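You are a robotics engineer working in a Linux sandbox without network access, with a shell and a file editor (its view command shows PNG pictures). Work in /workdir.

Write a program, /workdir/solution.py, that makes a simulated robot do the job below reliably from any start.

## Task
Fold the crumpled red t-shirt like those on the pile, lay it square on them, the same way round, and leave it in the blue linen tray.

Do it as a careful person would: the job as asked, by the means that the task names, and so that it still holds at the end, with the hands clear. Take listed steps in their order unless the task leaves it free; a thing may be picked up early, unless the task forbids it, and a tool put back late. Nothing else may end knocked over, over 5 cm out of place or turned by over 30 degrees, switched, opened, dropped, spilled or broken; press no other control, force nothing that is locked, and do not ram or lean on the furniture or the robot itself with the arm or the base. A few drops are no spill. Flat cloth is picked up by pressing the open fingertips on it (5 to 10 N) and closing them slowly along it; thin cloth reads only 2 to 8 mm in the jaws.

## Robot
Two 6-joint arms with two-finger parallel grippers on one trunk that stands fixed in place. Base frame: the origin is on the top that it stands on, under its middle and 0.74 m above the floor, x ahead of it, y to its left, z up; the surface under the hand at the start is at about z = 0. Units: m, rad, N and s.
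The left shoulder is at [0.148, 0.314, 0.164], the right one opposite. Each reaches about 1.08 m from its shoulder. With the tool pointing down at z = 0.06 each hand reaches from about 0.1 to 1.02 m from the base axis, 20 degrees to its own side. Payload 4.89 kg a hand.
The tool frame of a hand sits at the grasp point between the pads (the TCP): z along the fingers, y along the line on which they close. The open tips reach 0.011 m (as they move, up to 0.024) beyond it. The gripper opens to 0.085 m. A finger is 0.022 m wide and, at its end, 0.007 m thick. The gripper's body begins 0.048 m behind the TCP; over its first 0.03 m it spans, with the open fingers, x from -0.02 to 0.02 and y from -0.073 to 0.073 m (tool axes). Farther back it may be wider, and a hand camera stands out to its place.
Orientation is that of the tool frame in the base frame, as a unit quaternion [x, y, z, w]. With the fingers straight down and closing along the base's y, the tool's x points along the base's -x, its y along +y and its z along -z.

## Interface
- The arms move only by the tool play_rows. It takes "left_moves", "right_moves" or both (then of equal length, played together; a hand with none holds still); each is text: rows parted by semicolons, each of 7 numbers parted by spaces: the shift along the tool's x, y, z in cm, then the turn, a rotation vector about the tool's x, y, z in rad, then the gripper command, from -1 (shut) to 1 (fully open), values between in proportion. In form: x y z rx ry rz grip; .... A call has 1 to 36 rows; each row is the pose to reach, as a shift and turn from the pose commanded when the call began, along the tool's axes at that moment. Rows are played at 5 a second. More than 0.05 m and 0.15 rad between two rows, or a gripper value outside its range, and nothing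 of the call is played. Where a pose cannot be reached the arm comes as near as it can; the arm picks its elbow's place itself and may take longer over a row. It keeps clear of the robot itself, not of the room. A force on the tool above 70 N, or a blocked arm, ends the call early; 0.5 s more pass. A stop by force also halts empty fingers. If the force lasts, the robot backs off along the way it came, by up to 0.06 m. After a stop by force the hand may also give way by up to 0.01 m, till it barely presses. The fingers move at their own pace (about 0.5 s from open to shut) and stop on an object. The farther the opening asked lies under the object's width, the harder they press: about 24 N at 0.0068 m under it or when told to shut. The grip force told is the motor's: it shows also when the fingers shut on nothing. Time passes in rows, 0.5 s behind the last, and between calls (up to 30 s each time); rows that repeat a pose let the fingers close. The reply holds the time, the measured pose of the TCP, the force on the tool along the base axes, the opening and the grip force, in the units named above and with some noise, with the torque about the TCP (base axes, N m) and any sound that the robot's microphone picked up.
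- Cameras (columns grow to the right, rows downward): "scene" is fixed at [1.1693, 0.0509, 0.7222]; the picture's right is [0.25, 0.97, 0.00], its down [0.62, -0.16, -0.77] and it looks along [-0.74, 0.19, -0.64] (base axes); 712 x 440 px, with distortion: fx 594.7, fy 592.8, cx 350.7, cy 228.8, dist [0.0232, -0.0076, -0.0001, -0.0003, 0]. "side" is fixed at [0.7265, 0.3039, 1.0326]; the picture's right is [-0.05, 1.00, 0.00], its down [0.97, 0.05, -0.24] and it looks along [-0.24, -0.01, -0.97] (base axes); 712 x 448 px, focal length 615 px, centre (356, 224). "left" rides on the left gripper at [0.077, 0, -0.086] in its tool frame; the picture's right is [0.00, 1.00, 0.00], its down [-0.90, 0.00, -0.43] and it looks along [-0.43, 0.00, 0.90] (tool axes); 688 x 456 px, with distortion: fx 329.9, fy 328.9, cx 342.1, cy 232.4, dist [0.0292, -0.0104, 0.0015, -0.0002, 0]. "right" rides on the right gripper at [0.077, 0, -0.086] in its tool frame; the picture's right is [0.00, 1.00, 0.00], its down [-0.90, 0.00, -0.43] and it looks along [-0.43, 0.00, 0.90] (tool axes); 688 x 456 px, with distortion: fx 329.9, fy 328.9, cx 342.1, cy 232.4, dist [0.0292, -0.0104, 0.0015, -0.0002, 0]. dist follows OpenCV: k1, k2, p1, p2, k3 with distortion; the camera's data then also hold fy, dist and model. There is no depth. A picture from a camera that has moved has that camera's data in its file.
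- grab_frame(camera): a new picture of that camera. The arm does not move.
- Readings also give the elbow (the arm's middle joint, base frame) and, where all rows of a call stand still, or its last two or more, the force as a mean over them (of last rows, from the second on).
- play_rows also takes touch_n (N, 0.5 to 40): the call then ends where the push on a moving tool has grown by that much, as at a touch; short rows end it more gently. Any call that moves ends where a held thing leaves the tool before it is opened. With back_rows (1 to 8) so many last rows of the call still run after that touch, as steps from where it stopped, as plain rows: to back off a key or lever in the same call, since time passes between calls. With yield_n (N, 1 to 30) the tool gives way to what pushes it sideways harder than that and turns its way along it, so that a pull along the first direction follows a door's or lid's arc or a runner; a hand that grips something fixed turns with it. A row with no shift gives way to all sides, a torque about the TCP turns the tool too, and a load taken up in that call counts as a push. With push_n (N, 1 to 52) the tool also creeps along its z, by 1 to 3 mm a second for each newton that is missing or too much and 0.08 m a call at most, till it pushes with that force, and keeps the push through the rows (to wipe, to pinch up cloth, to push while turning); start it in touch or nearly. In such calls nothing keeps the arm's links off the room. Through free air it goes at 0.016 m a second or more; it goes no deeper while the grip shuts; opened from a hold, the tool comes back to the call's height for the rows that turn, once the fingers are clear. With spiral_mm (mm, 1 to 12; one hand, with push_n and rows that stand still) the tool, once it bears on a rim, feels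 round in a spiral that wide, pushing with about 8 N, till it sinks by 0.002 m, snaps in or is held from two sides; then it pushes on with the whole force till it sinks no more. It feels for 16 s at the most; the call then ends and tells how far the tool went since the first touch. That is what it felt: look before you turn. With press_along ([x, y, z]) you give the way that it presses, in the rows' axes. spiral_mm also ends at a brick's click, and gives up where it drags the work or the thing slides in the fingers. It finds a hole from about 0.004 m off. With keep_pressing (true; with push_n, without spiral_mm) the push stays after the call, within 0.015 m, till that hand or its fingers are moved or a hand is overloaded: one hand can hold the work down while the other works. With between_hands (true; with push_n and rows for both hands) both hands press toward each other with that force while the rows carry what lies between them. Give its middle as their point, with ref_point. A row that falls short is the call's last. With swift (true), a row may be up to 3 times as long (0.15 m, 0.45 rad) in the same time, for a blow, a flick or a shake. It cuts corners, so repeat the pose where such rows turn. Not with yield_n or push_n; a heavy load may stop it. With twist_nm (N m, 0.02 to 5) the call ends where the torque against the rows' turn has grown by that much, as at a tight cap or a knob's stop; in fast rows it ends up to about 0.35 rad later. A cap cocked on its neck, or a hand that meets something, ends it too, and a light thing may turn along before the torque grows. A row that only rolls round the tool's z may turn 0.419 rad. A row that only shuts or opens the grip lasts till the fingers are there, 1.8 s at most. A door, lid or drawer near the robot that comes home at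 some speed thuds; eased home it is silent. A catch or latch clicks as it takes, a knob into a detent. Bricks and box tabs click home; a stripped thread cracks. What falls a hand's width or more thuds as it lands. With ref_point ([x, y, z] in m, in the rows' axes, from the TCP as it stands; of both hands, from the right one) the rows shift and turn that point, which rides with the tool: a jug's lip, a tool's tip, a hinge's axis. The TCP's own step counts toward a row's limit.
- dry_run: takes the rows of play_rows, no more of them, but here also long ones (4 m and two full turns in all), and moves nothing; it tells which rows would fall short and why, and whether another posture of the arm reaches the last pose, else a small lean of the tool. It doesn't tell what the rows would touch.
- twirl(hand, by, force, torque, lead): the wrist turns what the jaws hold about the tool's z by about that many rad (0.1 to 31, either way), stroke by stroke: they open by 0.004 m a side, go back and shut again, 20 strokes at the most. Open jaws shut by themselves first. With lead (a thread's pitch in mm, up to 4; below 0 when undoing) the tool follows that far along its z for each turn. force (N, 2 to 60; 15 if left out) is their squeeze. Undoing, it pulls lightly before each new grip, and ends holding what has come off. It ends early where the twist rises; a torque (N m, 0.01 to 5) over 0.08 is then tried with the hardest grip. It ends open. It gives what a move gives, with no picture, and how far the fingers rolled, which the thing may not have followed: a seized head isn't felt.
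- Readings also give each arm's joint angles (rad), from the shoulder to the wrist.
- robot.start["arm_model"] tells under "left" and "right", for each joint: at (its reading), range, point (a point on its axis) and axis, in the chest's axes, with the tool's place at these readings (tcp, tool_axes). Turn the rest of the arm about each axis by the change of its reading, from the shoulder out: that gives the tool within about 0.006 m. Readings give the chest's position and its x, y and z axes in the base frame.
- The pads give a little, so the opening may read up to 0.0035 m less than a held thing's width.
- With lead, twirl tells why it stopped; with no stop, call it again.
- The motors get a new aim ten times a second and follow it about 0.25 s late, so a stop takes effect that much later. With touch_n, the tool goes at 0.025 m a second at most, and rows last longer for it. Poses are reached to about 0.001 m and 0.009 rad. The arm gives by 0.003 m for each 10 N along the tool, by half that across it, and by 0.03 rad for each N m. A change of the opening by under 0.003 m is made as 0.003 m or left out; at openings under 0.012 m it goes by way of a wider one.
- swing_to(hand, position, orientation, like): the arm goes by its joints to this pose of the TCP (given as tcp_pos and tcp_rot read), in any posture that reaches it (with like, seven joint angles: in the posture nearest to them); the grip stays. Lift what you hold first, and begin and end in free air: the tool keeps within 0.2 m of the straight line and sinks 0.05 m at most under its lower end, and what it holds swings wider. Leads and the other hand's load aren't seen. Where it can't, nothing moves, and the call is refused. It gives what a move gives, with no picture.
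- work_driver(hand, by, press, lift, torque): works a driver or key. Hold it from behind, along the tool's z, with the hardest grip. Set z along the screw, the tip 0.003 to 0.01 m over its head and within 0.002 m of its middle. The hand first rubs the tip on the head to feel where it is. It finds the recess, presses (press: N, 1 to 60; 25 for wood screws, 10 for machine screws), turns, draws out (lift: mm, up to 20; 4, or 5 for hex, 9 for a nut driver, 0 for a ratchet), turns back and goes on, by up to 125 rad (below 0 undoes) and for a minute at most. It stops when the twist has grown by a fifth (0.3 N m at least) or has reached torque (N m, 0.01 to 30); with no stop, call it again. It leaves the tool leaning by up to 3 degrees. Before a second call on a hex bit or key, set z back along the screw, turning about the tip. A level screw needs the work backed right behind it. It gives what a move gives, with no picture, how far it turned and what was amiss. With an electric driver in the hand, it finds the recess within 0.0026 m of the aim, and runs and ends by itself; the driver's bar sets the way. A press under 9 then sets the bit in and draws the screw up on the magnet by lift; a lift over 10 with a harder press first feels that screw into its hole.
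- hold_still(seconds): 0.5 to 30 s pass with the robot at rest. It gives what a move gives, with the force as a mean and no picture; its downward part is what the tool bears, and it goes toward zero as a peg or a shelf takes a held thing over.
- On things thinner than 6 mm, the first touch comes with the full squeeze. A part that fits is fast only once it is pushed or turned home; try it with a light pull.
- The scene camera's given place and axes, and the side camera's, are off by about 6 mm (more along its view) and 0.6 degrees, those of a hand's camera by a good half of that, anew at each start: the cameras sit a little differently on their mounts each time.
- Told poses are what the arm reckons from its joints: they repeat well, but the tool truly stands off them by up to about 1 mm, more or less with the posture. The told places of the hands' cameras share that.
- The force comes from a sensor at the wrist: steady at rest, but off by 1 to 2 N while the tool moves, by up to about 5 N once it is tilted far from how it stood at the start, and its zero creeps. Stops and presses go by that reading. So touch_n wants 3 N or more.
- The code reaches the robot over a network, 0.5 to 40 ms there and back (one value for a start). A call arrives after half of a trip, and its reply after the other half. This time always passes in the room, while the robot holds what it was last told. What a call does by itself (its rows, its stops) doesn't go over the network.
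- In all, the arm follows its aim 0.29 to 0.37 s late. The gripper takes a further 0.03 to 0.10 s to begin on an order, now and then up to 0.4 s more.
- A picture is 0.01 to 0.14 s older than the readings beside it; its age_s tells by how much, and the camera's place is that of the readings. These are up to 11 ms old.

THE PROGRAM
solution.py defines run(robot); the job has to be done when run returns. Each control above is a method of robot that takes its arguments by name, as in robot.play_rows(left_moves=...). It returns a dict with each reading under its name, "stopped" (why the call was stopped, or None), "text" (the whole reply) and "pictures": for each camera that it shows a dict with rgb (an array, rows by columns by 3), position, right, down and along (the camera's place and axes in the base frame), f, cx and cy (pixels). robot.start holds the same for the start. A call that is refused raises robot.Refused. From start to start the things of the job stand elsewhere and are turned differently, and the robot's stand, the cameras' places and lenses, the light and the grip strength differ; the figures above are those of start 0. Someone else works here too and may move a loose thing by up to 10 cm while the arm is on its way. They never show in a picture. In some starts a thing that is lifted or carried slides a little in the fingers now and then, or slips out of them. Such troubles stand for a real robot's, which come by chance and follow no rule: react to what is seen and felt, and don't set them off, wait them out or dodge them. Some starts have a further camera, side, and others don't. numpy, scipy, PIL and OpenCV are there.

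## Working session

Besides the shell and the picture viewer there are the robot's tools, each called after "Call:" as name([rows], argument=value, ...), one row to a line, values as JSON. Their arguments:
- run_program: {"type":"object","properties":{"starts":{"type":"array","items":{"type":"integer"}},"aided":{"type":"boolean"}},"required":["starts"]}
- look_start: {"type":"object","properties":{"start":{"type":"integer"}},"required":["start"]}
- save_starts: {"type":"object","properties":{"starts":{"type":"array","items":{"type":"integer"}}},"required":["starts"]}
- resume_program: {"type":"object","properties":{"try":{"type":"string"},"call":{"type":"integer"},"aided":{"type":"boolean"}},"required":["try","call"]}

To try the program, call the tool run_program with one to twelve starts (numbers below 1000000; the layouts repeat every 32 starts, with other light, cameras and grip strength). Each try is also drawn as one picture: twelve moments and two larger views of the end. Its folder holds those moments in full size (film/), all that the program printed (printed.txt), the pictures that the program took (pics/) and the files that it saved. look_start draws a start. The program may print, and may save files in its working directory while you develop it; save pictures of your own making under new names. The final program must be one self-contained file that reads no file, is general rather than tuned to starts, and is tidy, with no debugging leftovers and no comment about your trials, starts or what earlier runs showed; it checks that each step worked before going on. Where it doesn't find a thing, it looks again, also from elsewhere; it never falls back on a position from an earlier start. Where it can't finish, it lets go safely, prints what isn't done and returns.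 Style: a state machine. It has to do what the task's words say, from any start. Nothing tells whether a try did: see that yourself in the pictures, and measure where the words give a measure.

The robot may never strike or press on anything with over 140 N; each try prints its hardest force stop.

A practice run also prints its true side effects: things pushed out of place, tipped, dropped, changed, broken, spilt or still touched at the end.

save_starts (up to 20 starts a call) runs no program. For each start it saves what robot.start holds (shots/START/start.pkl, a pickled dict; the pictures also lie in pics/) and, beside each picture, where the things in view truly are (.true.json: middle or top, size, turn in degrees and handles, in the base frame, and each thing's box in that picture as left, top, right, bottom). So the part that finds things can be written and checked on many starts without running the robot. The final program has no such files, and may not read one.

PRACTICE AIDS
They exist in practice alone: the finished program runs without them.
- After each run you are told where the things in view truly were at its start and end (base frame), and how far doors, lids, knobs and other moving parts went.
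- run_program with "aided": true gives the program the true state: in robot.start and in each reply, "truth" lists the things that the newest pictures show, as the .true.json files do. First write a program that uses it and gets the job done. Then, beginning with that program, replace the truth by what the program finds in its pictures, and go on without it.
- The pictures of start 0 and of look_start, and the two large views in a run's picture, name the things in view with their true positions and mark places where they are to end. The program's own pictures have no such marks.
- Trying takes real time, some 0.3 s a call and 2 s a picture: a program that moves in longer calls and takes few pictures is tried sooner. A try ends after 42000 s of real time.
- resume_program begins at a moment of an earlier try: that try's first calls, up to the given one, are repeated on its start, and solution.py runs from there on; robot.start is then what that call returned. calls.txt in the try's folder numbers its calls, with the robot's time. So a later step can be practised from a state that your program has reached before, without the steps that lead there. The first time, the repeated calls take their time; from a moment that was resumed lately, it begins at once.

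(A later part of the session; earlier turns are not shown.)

```bash
cd /workdir; cat src/c_job.py; cat src/dev.py
```

```text
# ---------------------------------------------------------------- where to work

SIDE_FOLD = PILE_HALF[1]
CROSS_FOLD = SHIRT_LENGTH - 2 * PILE_HALF[0]
DIAGONAL = 0.7
HOVER = 0.1
FAST, CARRY, SLOW = 0.55, 0.33, 0.15
HANG_PLACE = np.array([0.48, 0.0])
CAMERA = np.array([0.077, 0, -0.086 - FINGERTIP])
PLACES = Frame(*(lambda x, y, angle: (np.c_[x.ravel(), y.ravel()], angle.ravel()))(
    *np.meshgrid(np.arange(0.1, 0.85, 0.025), np.arange(-0.45, 0.55, 0.025), np.arange(-18, 18) * PI / 18)))

# How the held shirt comes to lie: the two held points, the way that the hands draw it and what it covers.
Layout = namedtuple("Layout", "ends way cover")


def ramp(value, easy, limit):
    share = (value - easy) / (limit - easy)
    return np.where(share > 1, np.inf, np.clip(share, 0, 1) ** 2)


def reach_effort(hand, point, height=0.0):
    """A rough cost of having a hand at a place."""
    own, other = (length(point - BASES[h][:2]) for h in (hand, OTHER[hand]))
    return (ramp(np.hypot(own, max(height - 0.16, 0)), 0.84, 1.02) + ramp(own, 0.34, 0.24)
            + ramp(other, 0.33, 0.2) + ramp(length(point), 0.25, 0.13))


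def effort(left, right, height=0.0):
    """A rough cost of having both hands at places."""
    crossed = np.abs(wrap(bearing(left - right) - bearing((left + right) / 2 + [0.3, 0]) - PI / 2))
    return reach_effort("left", left, height) + reach_effort("right", right, height) + ramp(crossed, 0.7, 2.2)


def either_way(*pairs):
    """The cost of taking both hands through pairs of places, whichever hand takes which."""
    return np.minimum(sum(effort(a, b) for a, b in pairs), sum(effort(b, a) for a, b in pairs))


def mirrored(point, axis, at):
    point = np.array(point, float)
    point[axis] = 2 * at - point[axis]
    return point


def folded_outline(side, hem):
    """The outline with one side folded in, from the collar to a line across the body."""
    rest = OUTLINE[5:] * [1, side]
    rest[-1, 0] = hem
    return np.vstack([[(hem, side * SIDE_FOLD), (0.643, side * SIDE_FOLD)], rest])


def hem_places(side):
    return np.array([[INSET, side * (SIDE_FOLD - INSET)], [INSET, -side * 0.2]])


def edge_places(side):
    return np.array([[0.59, side * (SIDE_FOLD - 0.012)], [CROSS_FOLD + 0.018, side * (SIDE_FOLD - 0.012)]])


def fold_effort(shirt, side, room, home):
    """A rough cost of folding a shirt that lies flat on its face, beginning with one side."""
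    flap = [grasp_place((kind, side)) for kind in ("hem", "sleeve")]
    over = [mirrored(p, 1, side * SIDE_FOLD) for p in flap]
    hem, edge = hem_places(side), edge_places(side)
    raised = [mirrored(p, 0, CROSS_FOLD) for p in hem]
    flap, over, hem, raised, edge = ([shirt.world(p) for p in pair] for pair in (flap, over, hem, raised, edge))
    cost = either_way(flap, over) + either_way(hem, raised)
    for point in flap + hem + edge:
        cost = cost + ramp(room.free(point), 0.05, 0.012)
    for point in [(SHIRT_LENGTH, 0.07), (SHIRT_LENGTH, -0.07), (0.64, -side * SIDE_FOLD)]:
        cost = cost + ramp(room.free(shirt.world(point)), 0.04, 0.0)
    for point in [(CROSS_FOLD, side * SIDE_FOLD), (CROSS_FOLD, -side * 0.242), (0.53, -side * 0.355)]:
        cost = cost + ramp(outside_box(home.local(shirt.world(point)), TRAY_HALF), 0.04, 0.01)
    collar_hand = "left" if reach_effort("right", home.world([0.17, 0.17]), 0.35) < np.inf else "right"
    return cost + (effort(*edge) if collar_hand == "left" else effort(*edge[::-1]))


def depth_of(layout):
    return -(layout.cover @ unit(layout.way)).min() + min(end @ unit(layout.way) for end in layout.ends.values())


def placements(layout, room, goal):
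    """Frames in which the shirt could be laid out, with their costs, the best first."""
    middle = layout.cover.mean(0)
    frames = PLACES.moved(-middle)
    ends = {hand: frames.world(end) for hand, end in layout.ends.items()}
    cost = effort(**ends) + sum(ramp(room.free(end), 0.06, 0.02) for end in ends.values())
    keep = cost < np.inf
    frames, cost = Frame(frames.origin[keep], frames.angle[keep]), cost[keep]
    way, depth = unit(layout.way), depth_of(layout)
    base = min(end @ way for end in layout.ends.values())
    cost += effort(**{hand: frames.world(end - (end @ way - base + depth + 0.05) * way)
                      for hand, end in layout.ends.items()}, height=depth + 0.08) + goal(frames)
    keep = cost < np.inf
    frames, cost = Frame(frames.origin[keep], frames.angle[keep]), cost[keep]
    points = frames.world(layout.cover[::len(layout.cover) // 70, None])
    off, astray = (room.on_table(points) < 0).mean(0), (room.free(points) < 0).mean(0)
    cost += 3 * ramp(off, 0, 0.3) + 3 * ramp(astray - off, 0, 0.12) + 3 * astray
    return [(cost[k], Frame(frames.origin[k], frames.angle[k])) for k in np.argsort(cost)[:40] if cost[k] < np.inf]


def trail_lines(hand, room):
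    """Frames along whose x a hand could trail the shirt, whose far end comes to lie near their origin."""
    start, end = PLACES.world([-0.08, 0]), PLACES.world([0.7, 0])
    cost = (reach_effort(hand, start, 0.82) + ramp(room.on_table(start), 0.08, -0.03)
            + ramp(room.on_table(end), 0.05, -0.2) + effort(**{hand: end, OTHER[hand]: PLACES.world([0.08, 0])})
            + sum(2 * ramp(room.free(PLACES.world([x, 0])), 0.15, 0.05) for x in (-0.02, 0.12, 0.26))
            + 2 * ramp(room.off_tray(PLACES.world([0.45, 0])), 0.12, 0))
    return [Frame(PLACES.origin[k], PLACES.angle[k]) for k in np.argsort(cost)[:30:2] if cost[k] < np.inf]


def flat_layout(corners):
    """The layout of a shirt that is held by both corners of its hem, or by those of one side."""
    (_, side), (_, other) = corners.values()
    return Layout({hand: grasp_place(corner) for hand, corner in corners.items()},
                  side * PI / 2 if side == other else PI, BODY)


def rough_layouts(span):
    """The layouts of a shirt that is held by any two points."""
    depth = np.interp(span, [0.5, 0.72], [0.62, 0.47])
    cover = inner_points(np.array([[0, span / 2], [0, -span / 2], [-depth, -0.17], [-depth, 0.17]]), 0.02)
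    return [Layout({"left": np.array([0, order * span / 2]), "right": np.array([0, -order * span / 2])}, 0.0, cover)
            for order in (1, -1)]


def pair_step(speed, left, right, grip=SHUT, leans=ANY_LEAN, pause=0.0):
    """A step of both hands, which head along the line between them."""
    yaw = wrap(bearing(np.subtract(left, right)), PI / 2)
    return Step(speed, {"left": Aim(left, yaw, grip, leans), "right": Aim(right, yaw, grip, leans)}, pause)


def lifted(points, height):
    return {hand: np.array([*point[:2], height]) for hand, point in points.items()}


def descent(points, height=0.003):
    """Steps that bring the half open fingers of both hands down on two places."""
    return [pair_step(speed, **lifted(points, z), grip=AJAR, leans=BOTH_TIPS_DOWN)
            for speed, z in [(FAST, height + HOVER), (0.25, height + 0.025), (0.08, height)]]


def spaced(middle, angle, span, height):
    return lifted({"left": middle + unit(angle) * span / 2, "right": middle - unit(angle) * span / 2}, height)


def swing(points, target, heights):
    """Steps that carry two held points to a target in a turn about their middle."""
    (a, u), (b, v) = (((p["left"] + p["right"])[:2] / 2, (p["left"] - p["right"])[:2]) for p in (points, target))
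    start, end = wrap(bearing(u), PI / 2), wrap(bearing(v), PI / 2)
    return [pair_step(CARRY, **spaced(a + (b - a) * share, start + (end - start) * share,
                                      length(u) + (length(v) - length(u)) * share, height))
            for share, height in heights]


def lay_steps(points, layout, frame):
    """Steps that take the hanging shirt out, let it down and draw it flat."""
    way, depth = unit(layout.way), depth_of(layout)
    base = min(end @ way for end in layout.ends.values())
    middle = sum(layout.ends.values()) / 2
    steps = []
    for back, height, slope, slack, speed in [(depth + 0.05, depth + 0.04, PI / 2, 0, CARRY),
                                              (0.88 * depth, 0.66 * depth, 1.0, 0, CARRY),
                                              (0.42 * depth, 0.29 * depth, 0.5, 0, 0.38),
                                              (0.06, 0.035, 0.1, 0, 0.3), (0, 0.008, 0, 0.015, SLOW)]:
        ends = {}
        for hand, end in layout.ends.items():
            lead = end @ way - base
            place = end + (middle - end) * slack + (lead * (math.cos(slope) - 1) - back) * way
            ends[hand] = np.array([*frame.world(place), height + lead * math.sin(slope)])
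        if not steps:
            steps = swing(points, ends, [(share, depth + 0.06) for share in (0.02, 0.33, 0.66)])
        steps.append(pair_step(speed, **ends, pause=0.4 * (slope == PI / 2)))
    return steps


def arc_steps(points, targets, rise, height):
    """Steps that turn two pinched points over to their targets in low arcs."""
    steps = []
    for angle in np.linspace(0, PI, 7)[1:]:
        ends = {hand: np.array([*(p + (targets[hand] - p) * (1 - math.cos(angle)) / 2),
                                height + rise * length(targets[hand] - p) * math.sin(angle)])
                for hand, p in points.items()}
        steps.append(pair_step(SLOW if angle > 3 else 0.28, **ends))
    return steps


def drape_steps(points, collar_hand, side, pile, beyond):
    """Steps that lift the half folded shirt by its folded side and let it down on the pile in a zigzag.

    beyond tells how much farther the shirt goes past the collar's hand than past the other one.
    """
    span = length(points["left"] - points["right"])
    order = 1 if collar_hand == "right" else -1

    def over(across, height):
        return spaced(pile.world([beyond / 2, -side * across]), pile.angle + (order < 0) * PI, span + 0.01,
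                      PILE_TOP + height)

    steps = swing(points, over(-0.08, 0.52), [(0.05, 0.2), (0.15, 0.45), (0.4, 0.57), (0.7, 0.57)])
    for speed, across, height, pause in [(CARRY, -0.08, 0.52, 1.0), (0.2, 0.18, 0.29, 0.2), (0.2, 0.02, 0.18, 0),
                                         (0.2, -0.09, 0.07, 0), (0.1, -0.125, 0.022, 0)]:
        steps.append(pair_step(speed, **over(across, height), pause=pause))
    return steps


def camera_aim(place, target, yaw):
    """The aim that puts a hand's camera at a place, with a target in the part of its picture that is clear."""
    offset = Frame(place[:2], yaw).local(target)
    lean = math.atan2(length(offset), place[2]) * unit(bearing(offset)) + [-0.22, 0]
    point = place - attitude(np.array([[0, 0, 0, yaw, *lean]])).apply(CAMERA)[0]
    return Aim(point, yaw, OPEN, lean[None])


def rest_aim(hand):
    return Aim(BASES[hand] + [0.34, 0, 0.26], 0.0, OPEN)


# ---------------------------------------------------------------- the job

class Job:
    """The state machine: each state does one step and returns the next state."""

    def __init__(self, robot):
        self.robot = robot
        fixed = [p["position"] for name, p in robot.start["pictures"].items() if name not in HANDS]
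        self.room = Room(fixed)
        self.arms = Arms(robot, self.room)
        self.home = self.parking = self.pile = None
        self.cloth = self.shirt = self.side = self.laid = None
        self.expected = HANG_PLACE
        self.holds = []
        self.misses = 0

    # ------------------------------------------------------------ looking

    def look(self, targets, height, keep=()):
        """Views from above some targets, one for each hand named; the other hand rests or keeps still."""
        for pull, drop, turn in itertools.product((0, 0.08, 0.16, 0.26), (0, 0.07), (PI / 2, 2.3, 0.5)):
            aims = {hand: rest_aim(hand) for hand in HANDS if hand not in keep}
            for hand, target in targets.items():
                outward = target - BASES[hand][:2]
                place = target - unit(bearing(outward)) * pull * np.sign(length(outward) - 0.4)
                aims[hand] = camera_aim(np.array([*place, height - drop]), target, turn * np.sign(BASES[hand][1]))
            try:
                self.arms.go(Step(FAST, aims), period=2 * PI)
            except NoWay:
                continue
            return [View(self.robot.grab_frame(camera=hand)["pictures"][hand], hand, self.arms) for hand in targets]
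        raise NoWay("there is no place to look from")

    def look_around(self, centre, height=0.68, spread=0.17):
        centre = np.clip(centre, [0.3, -0.25], [0.7, 0.3])
        return self.look({"left": centre + [0, spread], "right": centre - [0, spread]}, height)

    def see_cloth(self, height=0.68, spread=0.17):
        """Looks where the shirt is expected, and again from above what shows of it if that is not all."""
        views = self.look_around(self.expected, height, spread)
        for centre in ([0.35, 0.2], [0.6, -0.15], None):
            try:
                self.cloth = Cloth(views, self.room)
                if self.cloth.hidden < 0.0005 or centre is None:
                    break
                centre = (self.cloth.centre + centre) / 2
            except Trouble:
                if centre is None:
                    raise
            views += self.look_around(centre)
        self.expected = self.cloth.centre
        return self.cloth

    def see_tray(self):
        """Finds the tray and its pile from straight above."""
        for height in (0.62, 0.7, 0.55):
            views = self.look({"left": self.room.tray.origin}, height)
            tray, seen = find_tray(views)
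            self.room.tray = Frame(tray.origin, wrap(2 * tray.angle, 2 * self.room.tray.angle) / 2)
            if seen > 0.95:
                break
        return views

    # ------------------------------------------------------------ handling

    def first_way(self, ways, **options):
        """The cheapest of some ways to make a move, each given as legs of steps, and its number."""
        best = (np.inf,)
        for number, legs in enumerate(ways):
            try:
                cost, planned = self.arms.plan(*legs, **options)
            except NoWay:
                continue
            if cost < best[0]:
                best = cost, planned, number
        if len(best) == 1:
            raise NoWay("the arms cannot make the move")
        return best[1:]

    def turn_over(self, places, targets, rise, height, twists):
        """Pinches two places and folds them over to two targets."""
        orders = [order for order in (HANDS, HANDS[::-1])
                  if effort(**dict(zip(order, places))) + effort(**dict(zip(order, targets))) < np.inf]
        ways = [(descent(dict(zip(order, places))),
                 arc_steps(dict(zip(order, places)), dict(zip(order, targets)), rise, height)) for order in orders]
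        (approach, fold), _ = self.first_way(ways, twists=twists)
        self.arms.follow(approach)
        self.arms.pinch(HANDS)
        self.arms.follow(fold)
        self.arms.release()

    def stretch(self, limit):
        """Moves the hands apart until the cloth between them is taut; returns their distance."""
< truncated lines 315-500 >
...self.span)
                  for cost, frame in placements(layout, self.room, goal)])
        return self.assess

    def spread(self):
        """Takes the shirt by the hem or by one side and draws it flat, on its face where it can be folded."""
        cloth, arms = self.cloth, self.arms
        places = {name: cloth.grasp_near(*corner) for name, corner in self.corners.items()}
        places = {name: p for name, p in places.items() if p is not None and self.room.free(p) > 0.008}
        options = []
        for names, mirror in itertools.product(itertools.permutations(places, 2), (1, -1)):
            (kind, side), (other_kind, other_side) = names
            hold = "side" if side == other_side else "hem" if kind == other_kind == "hem" else None
            points = dict(zip(HANDS, (places[name] for name in names)))
            cost = effort(**points) + 3 * self.holds[-2:].count(hold)
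            if hold and cost < np.inf:
                layout = flat_layout({hand: (kind, side * mirror) for hand, (kind, side) in zip(HANDS, names)})
                found = placements(layout, self.room, self.folding_goal) if cloth.face_up == (mirror < 0) else []
                found = found or [(c + 10, f) for c, f in placements(layout, self.room, self.open_goal)]
                options += [(cost + c + 0.1 * rank, hold, points, layout, found)
                            for rank, (c, _) in enumerate(found[:1])]
        for _, hold, points, layout, found in sorted(options, key=lambda option: option[0]):
            span = length(layout.ends["left"] - layout.ends["right"])
            hanging = spaced(HANG_PLACE, PI / 2, min(span, length(points["left"] - points["right"])) - 0.02, 0)
            hang = swing(points, hanging, [(0.3, 0.3), (1, depth_of(layout) + 0.08)])
            for _, frame in found[:12:3]:
                try:
                    approach, hang, _ = arms.plan(descent(points), hang, lay_steps(hanging, layout, frame),
                                                  twists=(0, -0.7, 0.7, PI / 2))[1]
                except NoWay:
                    continue
                arms.follow(approach)
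                arms.pinch(HANDS)
                arms.follow(hang)
                self.holds.append(hold)
                taut = self.stretch(span + 0.06)
                if taut < span:
                    middle = sum(layout.ends.values()) / 2
                    layout = layout._replace(ends={hand: middle + (end - middle) * (taut - 0.01) / span
                                                   for hand, end in layout.ends.items()})
                self.lay([(cost, layout, frame) for cost, frame in found])
                return self.assess
        return self.pull_out

    def fold_side(self):
        """Folds one sleeve and side in over the back."""
        places = [self.cloth.grasp_near(*self.corners[kind, self.side]) for kind in ("hem", "sleeve")]
        if any(place is None for place in places):
            return self.spread
        targets = [self.shirt.world(mirrored(self.shirt.local(p), 1, self.side * SIDE_FOLD)) for p in places]
        self.turn_over(places, targets, 0.27, 0.012, (0, -0.6, 0.6))
        return self.fold_across

    def fold_across(self):
        """Brings the hem up to the shoulders."""
        cloth, side = self.see_cloth(), self.side
        self.shirt, likeness = cloth.match(folded_outline(side, 0), [self.shirt.angle])
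        if likeness < 0.88:
            raise Trouble("the side is not folded in neatly")
        shirt = self.shirt
        top = 0.55 + max(cloth.edge(shirt, (0.55, y), (1, 0)) for y in (-0.065, 0.065))
        edge = side * cloth.edge(shirt, (0.05, 0), (0, side))
        places = []
        for y in (edge - side * INSET, hem_places(side)[1, 1]):
            places.append(np.array([0.12 - cloth.edge(shirt, (0.12, y), (-1, 0)) + INSET, y]))
        targets = [shirt.world(mirrored(place, 0, top - 2 * PILE_HALF[0])) for place in places]
        self.turn_over([shirt.world(place) for place in places], targets, 0.3, 0.018, (0, -0.6, 0.6, PI / 2))
        self.expected = shirt.world([0.49, -side * 0.08])
        return self.measure

    def measure(self):
        """Checks the half folded shirt and finds the ends of its folded side."""
        cloth, side = self.see_cloth(0.55, 0.13), self.side
        self.shirt, likeness = cloth.match(folded_outline(side, CROSS_FOLD), [self.shirt.angle])
        shirt = self.shirt
        top = 0.55 + max(cloth.edge(shirt, (0.55, y), (1, 0)) for y in (-0.065, 0.065))
        folds = [0.45 - cloth.edge(shirt, (0.45, y), (-1, 0)) for y in (side * 0.1, -side * 0.1)]
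        if likeness < 0.8:
            raise Trouble("the hem is not folded up neatly")
        ends = [top - 0.085, folds[0] + 0.018]
        widths = [cloth.edge(shirt, (x, 0), (0, side)) for x in (ends[0], ends[1] + 0.02)]
        self.grasps = [shirt.world([x, side * (width - 0.012)]) for x, width in zip(ends, widths)]
        self.beyond = top - ends[0] - (ends[1] - np.mean(folds))
        return self.fetch_tray

    def drape_ways(self, pile):
        ways = []
        for order in (HANDS, HANDS[::-1]):
            points = dict(zip(order, self.grasps))
            if effort(**points) < np.inf:
                ways.append((descent(points, 0.008), drape_steps(points, order[0], self.side, pile, self.beyond)))
        return ways

    def fetch_tray(self):
        """Brings the tray to the place nearest to its own where both hands can reach across it."""
        tray = self.room.tray
        for shift in np.arange(0, 0.32, 0.04):
            self.room.tray = self.home.moved([0, -shift])
            try:
                self.first_way(self.drape_ways(self.room.tray.moved([0.015, 0.03])), twists=(0, -0.5, 0.5))
                break
            except NoWay:
                continue
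        else:
            self.room.tray = tray
            raise NoWay("the hands cannot reach across the pile")
        target, self.room.tray = self.room.tray.origin, tray
        self.pile = find_pile(self.move_tray(target), self.room.tray)
        return self.drape

    def drape(self):
        """Lifts the shirt by its folded side and lets it down on the pile."""
        (approach, carry), _ = self.first_way(self.drape_ways(self.pile), twists=(0, -0.5, 0.5))
        self.arms.follow(approach)
        self.arms.pinch(HANDS)
        self.arms.follow(carry)
        self.arms.release()
        return self.check

    def check(self):
        """Looks whether the shirt lies square on the pile."""
        self.look({"left": self.pile.origin}, 0.6)
        return self.finish

    def finish(self):
        """Puts the tray back and takes the hands away."""
        if length(self.room.tray.origin - self.home.origin) > 0.022:
            self.move_tray(self.home.origin)
        self.arms.go(Step(FAST, {hand: rest_aim(hand) for hand in HANDS}), period=2 * PI)
        return None

    def recover(self):
        """Puts down what the hands still hold and begins again with a look."""
        arms = self.arms
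        self.misses += 1
        self.laid = None
        if arms.holding and max(arms.point(hand)[2] for hand in arms.holding) > 0.15:
            hand = max(arms.holding, key=lambda h: arms.point(h)[2])
            free = OTHER[hand]
            arms.release([free])
            cost = reach_effort(hand, PLACES.origin, 0.6) - 20 * self.room.free(PLACES.origin)
            self.expected = PLACES.origin[cost.argmin()]
            route = [(*arms.point(hand)[:2], 0.6), (*self.expected, 0.65), (*self.expected, 0.16)]
            steps = [Step(CARRY, {hand: Aim(point, arms.pose[hand][YAW], SHUT)}) for point in route]
            steps[0].aims[free] = rest_aim(free)
            arms.go(*steps)
        arms.release()
        return self.make_room if self.room.table is not None else self.survey


def run(robot):
    job = Job(robot)
    state = job.survey
    for _ in range(80):
        try:
            state = state()
        except Trouble as trouble:
            print(f"{state.__name__}: {trouble}")
            if job.misses >= 12:
                break
            state = job.recover
        if state is None:
            return
    print("not done: the shirt is not folded on the pile")


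# ================================================================ development wrapper
import time as _time, pickle as _pickle, os as _os, traceback as _tb
DEV = dict(stop=None, resume=None, max_miss=1, states=30)
class _Log:
    f=None; n=0; t0=_time.time(); dir='.'; robot=None; calls=0; clock=0
def _say(*a):
    m=' '.join(str(x) for x in a)
    if _Log.f is None: _Log.f=open(_Log.dir+'/log.txt','a')
    _Log.f.write(f'{_time.time()-_Log.t0:5.0f}s t={_Log.clock:5.1f} #{_Log.calls} {m}\n'); _Log.f.flush()
def _r(v,n=3): return np.round(np.asarray(v,float),n).tolist()
def _fr(f): return f'({f.origin[0]:.3f},{f.origin[1]:.3f},{math.degrees(f.angle):.1f})'
class _Spy:
    def __init__(s,r): s.r=r; s.start=r.start; s.Refused=r.Refused
    def __getattr__(s,name):
        def call(**k):
            o=getattr(s.r,name)(**k); _Log.calls+=1; _Log.clock=o.get('clock',_Log.clock)
            if name!='grab_frame':
                m=name[:4]+' '+','.join(a for a in k if 'moves' not in a and a!='swift')
                for h in HANDS: m+=f" | {_r(o[h+'_tcp_pos'])} F{_r(o[h+'_force'],1)} g{o[h+'_finger_gap']}"
                if o['stopped']: m+=' STOP '+o['stopped'][:80]
                for l in o['text'].split('\n'):
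                    if 'reach' in l or 'sound' in l or 'heard' in l: m+='\n      ! '+l[:220]
                _say(' ',m)
            for t in o.get('truth',None) or []:
                if name=='grab_frame' and t['name']=='red staff t-shirt' and 'neck' in t and t['neck']!=getattr(s,'neck',0): s.neck=t['neck']; _say('    truth open',t['lies_open'],'neck',t['neck'],'own',t['own_corners'],'top',t['top_z'])
            return o
        return call
def _px(p): return ((np.asarray(p)[...,:2]-CORNER)/CELL)[...,::-1].round().astype(np.int32)
_last={}
def _show(tag,views=None,z=0.006,lines=(),dots=(),mask=None):
    views=views or _last['views']; im=np.zeros((*GRID.shape[:2],3),np.float32); n=np.zeros(GRID.shape[:2],np.float32)
    for v in views: c,k=v.from_above(z); im+=c*k[...,None]; n+=k
    im=(np.clip(im/np.maximum(n,1)[...,None]*0.9,0,1)**0.75*255).astype(np.uint8)
    if mask is not None: cv2.drawContours(im,cv2.findContours(mask.astype(np.uint8),0,1)[0],-1,(255,255,0),1)
    for l in lines: cv2.polylines(im,[_px(l)],True,(0,255,255),1)
    for d in dots:
        if d is not None: cv2.circle(im,tuple(map(int,_px(d))),3,(0,255,0),-1)
    im=np.ascontiguousarray(im[::-1,::-1][70:520,100:660]); cv2.putText(im,tag,(4,16),0,0.55,(255,128,0),2); _Log.n+=1
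    cv2.imwrite(f'{_Log.dir}/d{_Log.n:02d}_{tag.split()[0]}.jpg',im[:,:,::-1],[1,88])
def _wrap(owner,name,after):
    f=getattr(owner,name) if not isinstance(owner,dict) else owner[name]
    def g(*a,**k):
        o=f(*a,**k); after(o,*a,**k); return o
    g.__name__=name
    if isinstance(owner,dict): owner[name]=g
    else: setattr(owner,name,g)
def _cloth(o,s,views,room): _last.update(views=list(views),cloth=s,room=room,lines=[],dots=[],tag=''); _say(f'  cloth area {s.area:.3f} hidden {s.hidden:.4f} up {s.face_up} at {_r(s.centre)}')
def _match(o,s,outline,angles): _last['lines'].append(o[0].world(outline)); _last['tag']+=f' {o[1]:.2f}'; _say(f'  match {_fr(o[0])} iou {o[1]:.3f}')
def _laid(o,s,ends): _last['dots']+=[p for p,_ in o.values()]; _say('  as_laid',{k:_r(v[0]) for k,v in o.items()})
def _flush(tag):
    if _last.get('cloth') is not None and _last.get('tag') is not None:
        r=_last['room']; _show(tag+_last['tag'],lines=_last['lines']+[r.table.world(box(r.table_half)),r.tray.world(box(TRAY_HALF))],dots=_last['dots'],mask=_last['cloth'].mask); _last['tag']=None
def _pinch(s,hands,*a,**k):
    if _last.get('dots') is not None: _last['dots']+=[s.point(h) for h in hands]
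    _flush(_last.get('state','')); return _pinch0(s,hands,*a,**k)
_pinch0=Arms.pinch; Arms.pinch=_pinch
_c0=Cloth.__init__
def _c1(s,*a): _flush(_last.get('state','')) if _last.get('lines') else None; _c0(s,*a); _cloth(None,s,*a)
Cloth.__init__=_c1
def _tagged(f):
    def g(*a,**k):
        if _last.get('tag') is None: _last['tag']=''
        return f(*a,**k)
    return g
_wrap(Cloth,'match',_tagged(_match)); _wrap(Cloth,'as_laid',_laid)
_wrap(Cloth,'shortfall',lambda o,*a:_say(f'  shortfall {o:.3f}')); _wrap(Cloth,'edge',lambda o,s,f,p,w:_say(f'  edge from {_r(p)} way {w}: {o:.3f}'))
_wrap(globals(),'find_tray',lambda o,v:_say('  tray',_fr(o[0]),f'seen {o[1]:.2f}'))
_wrap(globals(),'find_pile',lambda o,v,t:(_say('  pile',_fr(o)),_show('pile',v,PILE_TOP,[o.world(PILE_OUTLINE)])))
_wrap(globals(),'find_table',lambda o,v,t:(_say('  table',_fr(o[0]),_r(o[1])),_show('table',v,0,[o[0].world(box(o[1])),t.world(box(TRAY_HALF))])))
_wrap(Job,'look',lambda o,*a,**k:_last.update(seen=o))
def run(robot):
    robot=_Spy(robot); job=Job(robot); state=job.survey
    if DEV['resume']:
        c=np.array(robot.start['left_tcp_pos']+robot.start['right_tcp_pos']); import glob
        S=[_pickle.load(open(f,'rb')) for p in DEV['resume'] for f in glob.glob(p)]; S=min(S,key=lambda d:np.abs(d['at']-c).max())
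        F=lambda v:Frame(*v[1:]) if isinstance(v,tuple) and v[:1]==('F',) else v
        job.__dict__.update({k:F(v) for k,v in S['job'].items()}); job.room.__dict__.update({k:F(v) for k,v in S['room'].items()})
        job.arms.pose=S['pose']; job.arms.holding=S['holding']; job.arms.read(robot.start); state=getattr(job,S['state']); _Log.calls=S['calls']
        if S['cloth']: job.cloth=Cloth.__new__(Cloth); job.cloth.__dict__.update(S['cloth']); job.cloth.evidence=1.0*job.cloth.mask-job.cloth.clear
    DEV.get('setup',lambda j:None)(job)
    for _ in range(DEV['states']):
        name=state.__name__; _say('STATE',name); _last['state']=name
        P=lambda d:{k:('F',v.origin,v.angle) if isinstance(v,Frame) else v for k,v in d.items() if k not in('robot','room','arms','cloth')}
        o=job.arms.reply
        _pickle.dump(dict(at=np.array(list(o['left_tcp_pos'])+list(o['right_tcp_pos'])),job=P(job.__dict__),room=P(job.room.__dict__),pose=job.arms.pose,holding=job.arms.holding,state=name,calls=_Log.calls,
                          cloth=job.cloth and {k:v for k,v in job.cloth.__dict__.items() if k!='evidence'}),open(f'{_Log.dir}/s{_Log.calls:03d}_{name}.pkl','wb'))
        if name==DEV['stop']: break
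        try:
            state=state()
            if name=='check': _show('check',_last['seen'],0.06,[job.pile.world(PILE_OUTLINE)])
        except Trouble as t:
            _say('TROUBLE',name,t)
            if job.misses>=DEV['max_miss']: break
            state=job.recover
        except Exception: _say(_tb.format_exc()); break
        if state is None: break
    _flush('end'); _say('END'); _Log.f.close(); _Log.f=None
```

```bash
cd /workdir; sed -n 310,505p src/c_job.py
```

```text
        self.arms.follow(fold)
        self.arms.release()

    def stretch(self, limit):
        """Moves the hands apart until the cloth between them is taut; returns their distance."""
        points = {hand: self.arms.point(hand) for hand in HANDS}
        line = points["left"] - points["right"]
        wide = spaced((points["left"] + points["right"])[:2] / 2, bearing(line), limit, points["left"][2])
        self.arms.follow(self.arms.plan([pair_step(0.05, **wide)])[1][0], touch_n=4)
        return length(self.arms.point("left") - self.arms.point("right"))

    def lay(self, options):
        """Lays the hanging shirt out in the first of some placements that the arms can serve."""
        points = {hand: self.arms.point(hand) for hand in HANDS}
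        for _, layout, frame in sorted(options, key=lambda option: option[0])[:25]:
            try:
                leg = self.arms.plan(lay_steps(points, layout, frame))[1][0]
            except NoWay:
                continue
            self.arms.follow(leg)
            self.laid = np.array([self.arms.point(hand)[:2] for hand in HANDS])
            self.expected = frame.world(layout.cover.mean(0))
            self.arms.release()
            return
        raise NoWay("there is no room to lay the shirt out")

    def folding_goal(self, frames):
        return np.minimum(*[fold_effort(frames, side, self.room, self.home) + (side > 0) for side in (-1, 1)])

    def open_goal(self, frames):
        """The cost of a place where the shirt is only spread: its corners should lie where hands can take them."""
        return 6 + sum(np.minimum(ramp(self.room.free(frames.world(place)), 0.05, 0), 2) for place, _ in CORNERS.values())

    def move_tray(self, target):
        """Pushes the tray with the left hand's fingertips until its middle is at a place."""
        for _ in range(5):
            views = self.see_tray()
            tray = self.room.tray
            error = tray.local(target)
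            if np.abs(error).max() < 0.022:
                return views
            axis = int(np.abs(error).argmax())
            way = np.eye(2)[axis] * np.sign(error[axis])
            touch = -way * (TRAY_HALF[axis] + 0.011)
            start, end = tray.world(touch - 0.014 * way), tray.world(touch + abs(error[axis]) * way)
            yaw = tray.angle + bearing(way)

            def at(speed, place, height):
                return Step(speed, {"left": Aim([*place, height - 0.011], yaw, OPEN, BOTH_TIPS_DOWN[4:7])})

            back = end - 0.015 * unit(yaw)
            self.room.tray = None
            try:
                approach, sink, push = self.arms.plan(
                    [at(FAST, start, 0.16), at(0.25, start, 0.055)], [at(0.1, start, 0.003)],
                    [at(0.1, end, 0.003), at(0.1, back, 0.006), at(0.3, back, 0.16)])[1]
            finally:
                self.room.tray = tray
            self.arms.follow(approach)
            if self.arms.follow(sink, touch_n=6):
                self.arms.go(Step(SLOW, {"left": self.arms.here("left", 0.12 * UP)}))
                continue
            self.arms.follow(push)
            self.room.tray = tray.moved(abs(error[axis]) * way)
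        raise Trouble("the tray does not go where it is pushed")

    # ------------------------------------------------------------ states

    def survey(self):
        """Finds the table, the tray and the pile."""
        views = self.look_around(np.array([0.45, 0.05]), 0.72, 0.24)
        try:
            self.room.tray = find_tray(views)[0]
        except Trouble:
            views += self.look_around(np.array([0.3, 0.3])) + self.look_around(np.array([0.6, -0.2]))
            self.room.tray = find_tray(views)[0]
        above = self.see_tray()
        self.pile = find_pile(above, self.room.tray)
        self.room.tray = self.home = Frame(self.room.tray.origin, wrap(2 * self.room.tray.angle, 2 * self.pile.angle) / 2)
        self.room.table, self.room.table_half = find_table(views + above, self.home)
        try:
            self.expected = Cloth(views + above, self.room).centre
        except Trouble:
            pass
        return self.make_room

    def make_room(self):
        """Pushes the tray back if the table is too small to fold the shirt beside it."""
        tray, choices = self.room.tray, []
        layout = flat_layout({"left": ("hem", -1), "right": ("sleeve", -1)})
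        for back in (0, 0.3, 0.35, 0.4):
            self.room.tray = self.home.moved([-back, 0])
            if not back or self.room.on_table(self.room.tray.world([-0.1, 0])) > 0:
                found = placements(layout, self.room, self.folding_goal)
                choices.append((found[0][0] + 10 * back if found else 99 - back, back))
        self.room.tray = tray
        self.parking = self.home.world([-min(choices)[1], 0])
        if length(tray.origin - self.parking) > 0.05:
            self.move_tray(self.parking)
        return self.assess

    def assess(self):
        """Looks how the shirt lies and chooses what to do with it."""
        cloth = self.see_cloth()
        laid, self.laid = self.laid, None
        self.shirt, likeness = cloth.match(OUTLINE, np.arange(12) * PI / 6) if cloth.area > 0.2 else (None, 0)
        if likeness > 0.8:
            self.corners = {name: (self.shirt.world(place), self.shirt.angle + way)
                            for name, (place, way) in CORNERS.items()}
            cost, self.side = min((fold_effort(self.shirt, side, self.room, self.home) + (side > 0), side)
                                  for side in (-1, 1))
            panel = BODY[np.abs(BODY[:, 1]) < SIDE_FOLD]
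            flap = BODY[BODY[:, 1] * self.side > 0]
            flat = cloth.shortfall(self.shirt, panel) < 0.02 and cloth.shortfall(self.shirt, flap) < 0.05
            if flat and likeness > 0.9 and not cloth.face_up and cost < np.inf:
                return self.fold_side
        else:
            self.corners = cloth.as_laid(laid) if laid is not None else {}
        return self.spread if len(self.corners) > 1 else self.pull_out

    def pull_out(self):
        """Pinches a tip of the heap and lifts it."""
        if self.cloth.area < 0.12:
            self.see_cloth(0.5, 0.13)
        tips = [(self.cloth.grasp_near(tip, way, 0.01), way) for tip, way in self.cloth.tips()]
        tips = [(place, way) for place, way in tips if self.room.free(place) > 0.01]
        for (place, way), hand in itertools.product(tips[self.misses % 3:] + tips, HANDS):
            down = [Step(speed, {hand: Aim([*place, z], way, AJAR, BOTH_TIPS_DOWN)})
                    for speed, z in [(FAST, 0.15), (0.25, 0.03), (0.08, 0.003)]]
            down[0].aims[OTHER[hand]] = rest_aim(OTHER[hand])
            rise = [Step(CARRY, {hand: Aim([*(place + self.cloth.centre) / 2, 0.3], way, SHUT)})]
            try:
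                approach, rise = self.arms.plan(down, rise, twists=(0, -0.5, 0.5, -1, 1))[1]
            except NoWay:
                continue
            self.arms.follow(approach)
            self.arms.pinch([hand])
            self.holder, self.trailings = hand, 0
            self.arms.follow(rise)
            return self.trail
        raise NoWay("no tip of the shirt is in reach")

    def trail(self):
        """Hangs the shirt from one hand and trails it on the table, so that its lowest corner ends farthest off."""
        arms, hand = self.arms, self.holder
        for line in trail_lines(hand, self.room):
            yaw = bearing(line.world([0.3, 0]) - BASES[hand][:2])
            steps = [Step(CARRY, {hand: Aim([*line.world([x, 0]), z], yaw, SHUT)}, pause)
                     for x, z, pause in [(-0.08, 0.82, 0.6), (0.3, 0.52, 0), (0.6, 0.3, 0), (0.7, 0.27, 0)]]
            steps[0].aims[OTHER[hand]] = rest_aim(OTHER[hand])
            try:
                leg = arms.plan(steps, twists=(0, -0.8, 0.8, PI / 2), loose=[hand])[1][0]
            except NoWay:
                continue
            arms.follow(leg)
            self.line = line
            self.trailings += 1
            return self.take_far_end
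        raise NoWay("there is no room to trail the shirt")

    def take_far_end(self):
        """Takes the trailing end with the free hand and stretches the shirt between the hands."""
        arms, line, hand = self.arms, self.line, OTHER[self.holder]
        cloth = Cloth(self.look({hand: line.world([0.12, 0])}, 0.6, keep=[self.holder]), self.room)
        tip = cloth.rim[(cloth.rim @ line.x).argmin()]
        if sample(cloth.clear, tip - 0.02 * line.x) < 0.5:
            raise Trouble("the shirt's far end is not in sight")
        held = {self.holder: arms.point(self.holder), hand: np.array([*cloth.grasp_near(tip, line.angle + PI, 0.01), 0])}
        span = min(length(held["left"] - held["right"]) - 0.03, 0.68)
        down = [Step(step.speed, {hand: step.aims[hand]}) for step in descent(held)]
        hang = swing(held, spaced(HANG_PLACE, PI / 2, span, 0), [(0.3, 0.38), (1, 0.62)])
        approach, hang = arms.plan(down, hang, twists=(0, -0.8, 0.8, PI / 2), loose=[self.holder])[1]
        arms.follow(approach)
        arms.pinch([hand])
        arms.follow(hang)
        self.span = self.stretch(0.82) - 0.015
        if self.span > DIAGONAL or self.trailings > 2:
            return self.lay_open
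        arms.go(pair_step(CARRY, **spaced(HANG_PLACE, PI / 2, 0.3, 0.7)))
        arms.release([self.holder])
        self.holder = hand
        return self.trail

    def lay_open(self):
        """Lays the shirt down from the two corners by which it is stretched."""
        def goal(frames):
            far = [frames.world([-0.45, y]) for y in (-0.13, 0.13)]
            return sum(2 * np.minimum(ramp(self.room.free(point), 0.05, -0.1), 1) for point in far)

        self.holds.append("diagonal")
        self.lay([(cost, layout, frame) for layout in rough_layouts(self.span)
                  for cost, frame in placements(layout, self.room, goal)])
        return self.assess

    def spread(self):
        """Takes the shirt by the hem or by one side and draws it flat, on its face where it can be folded."""
```

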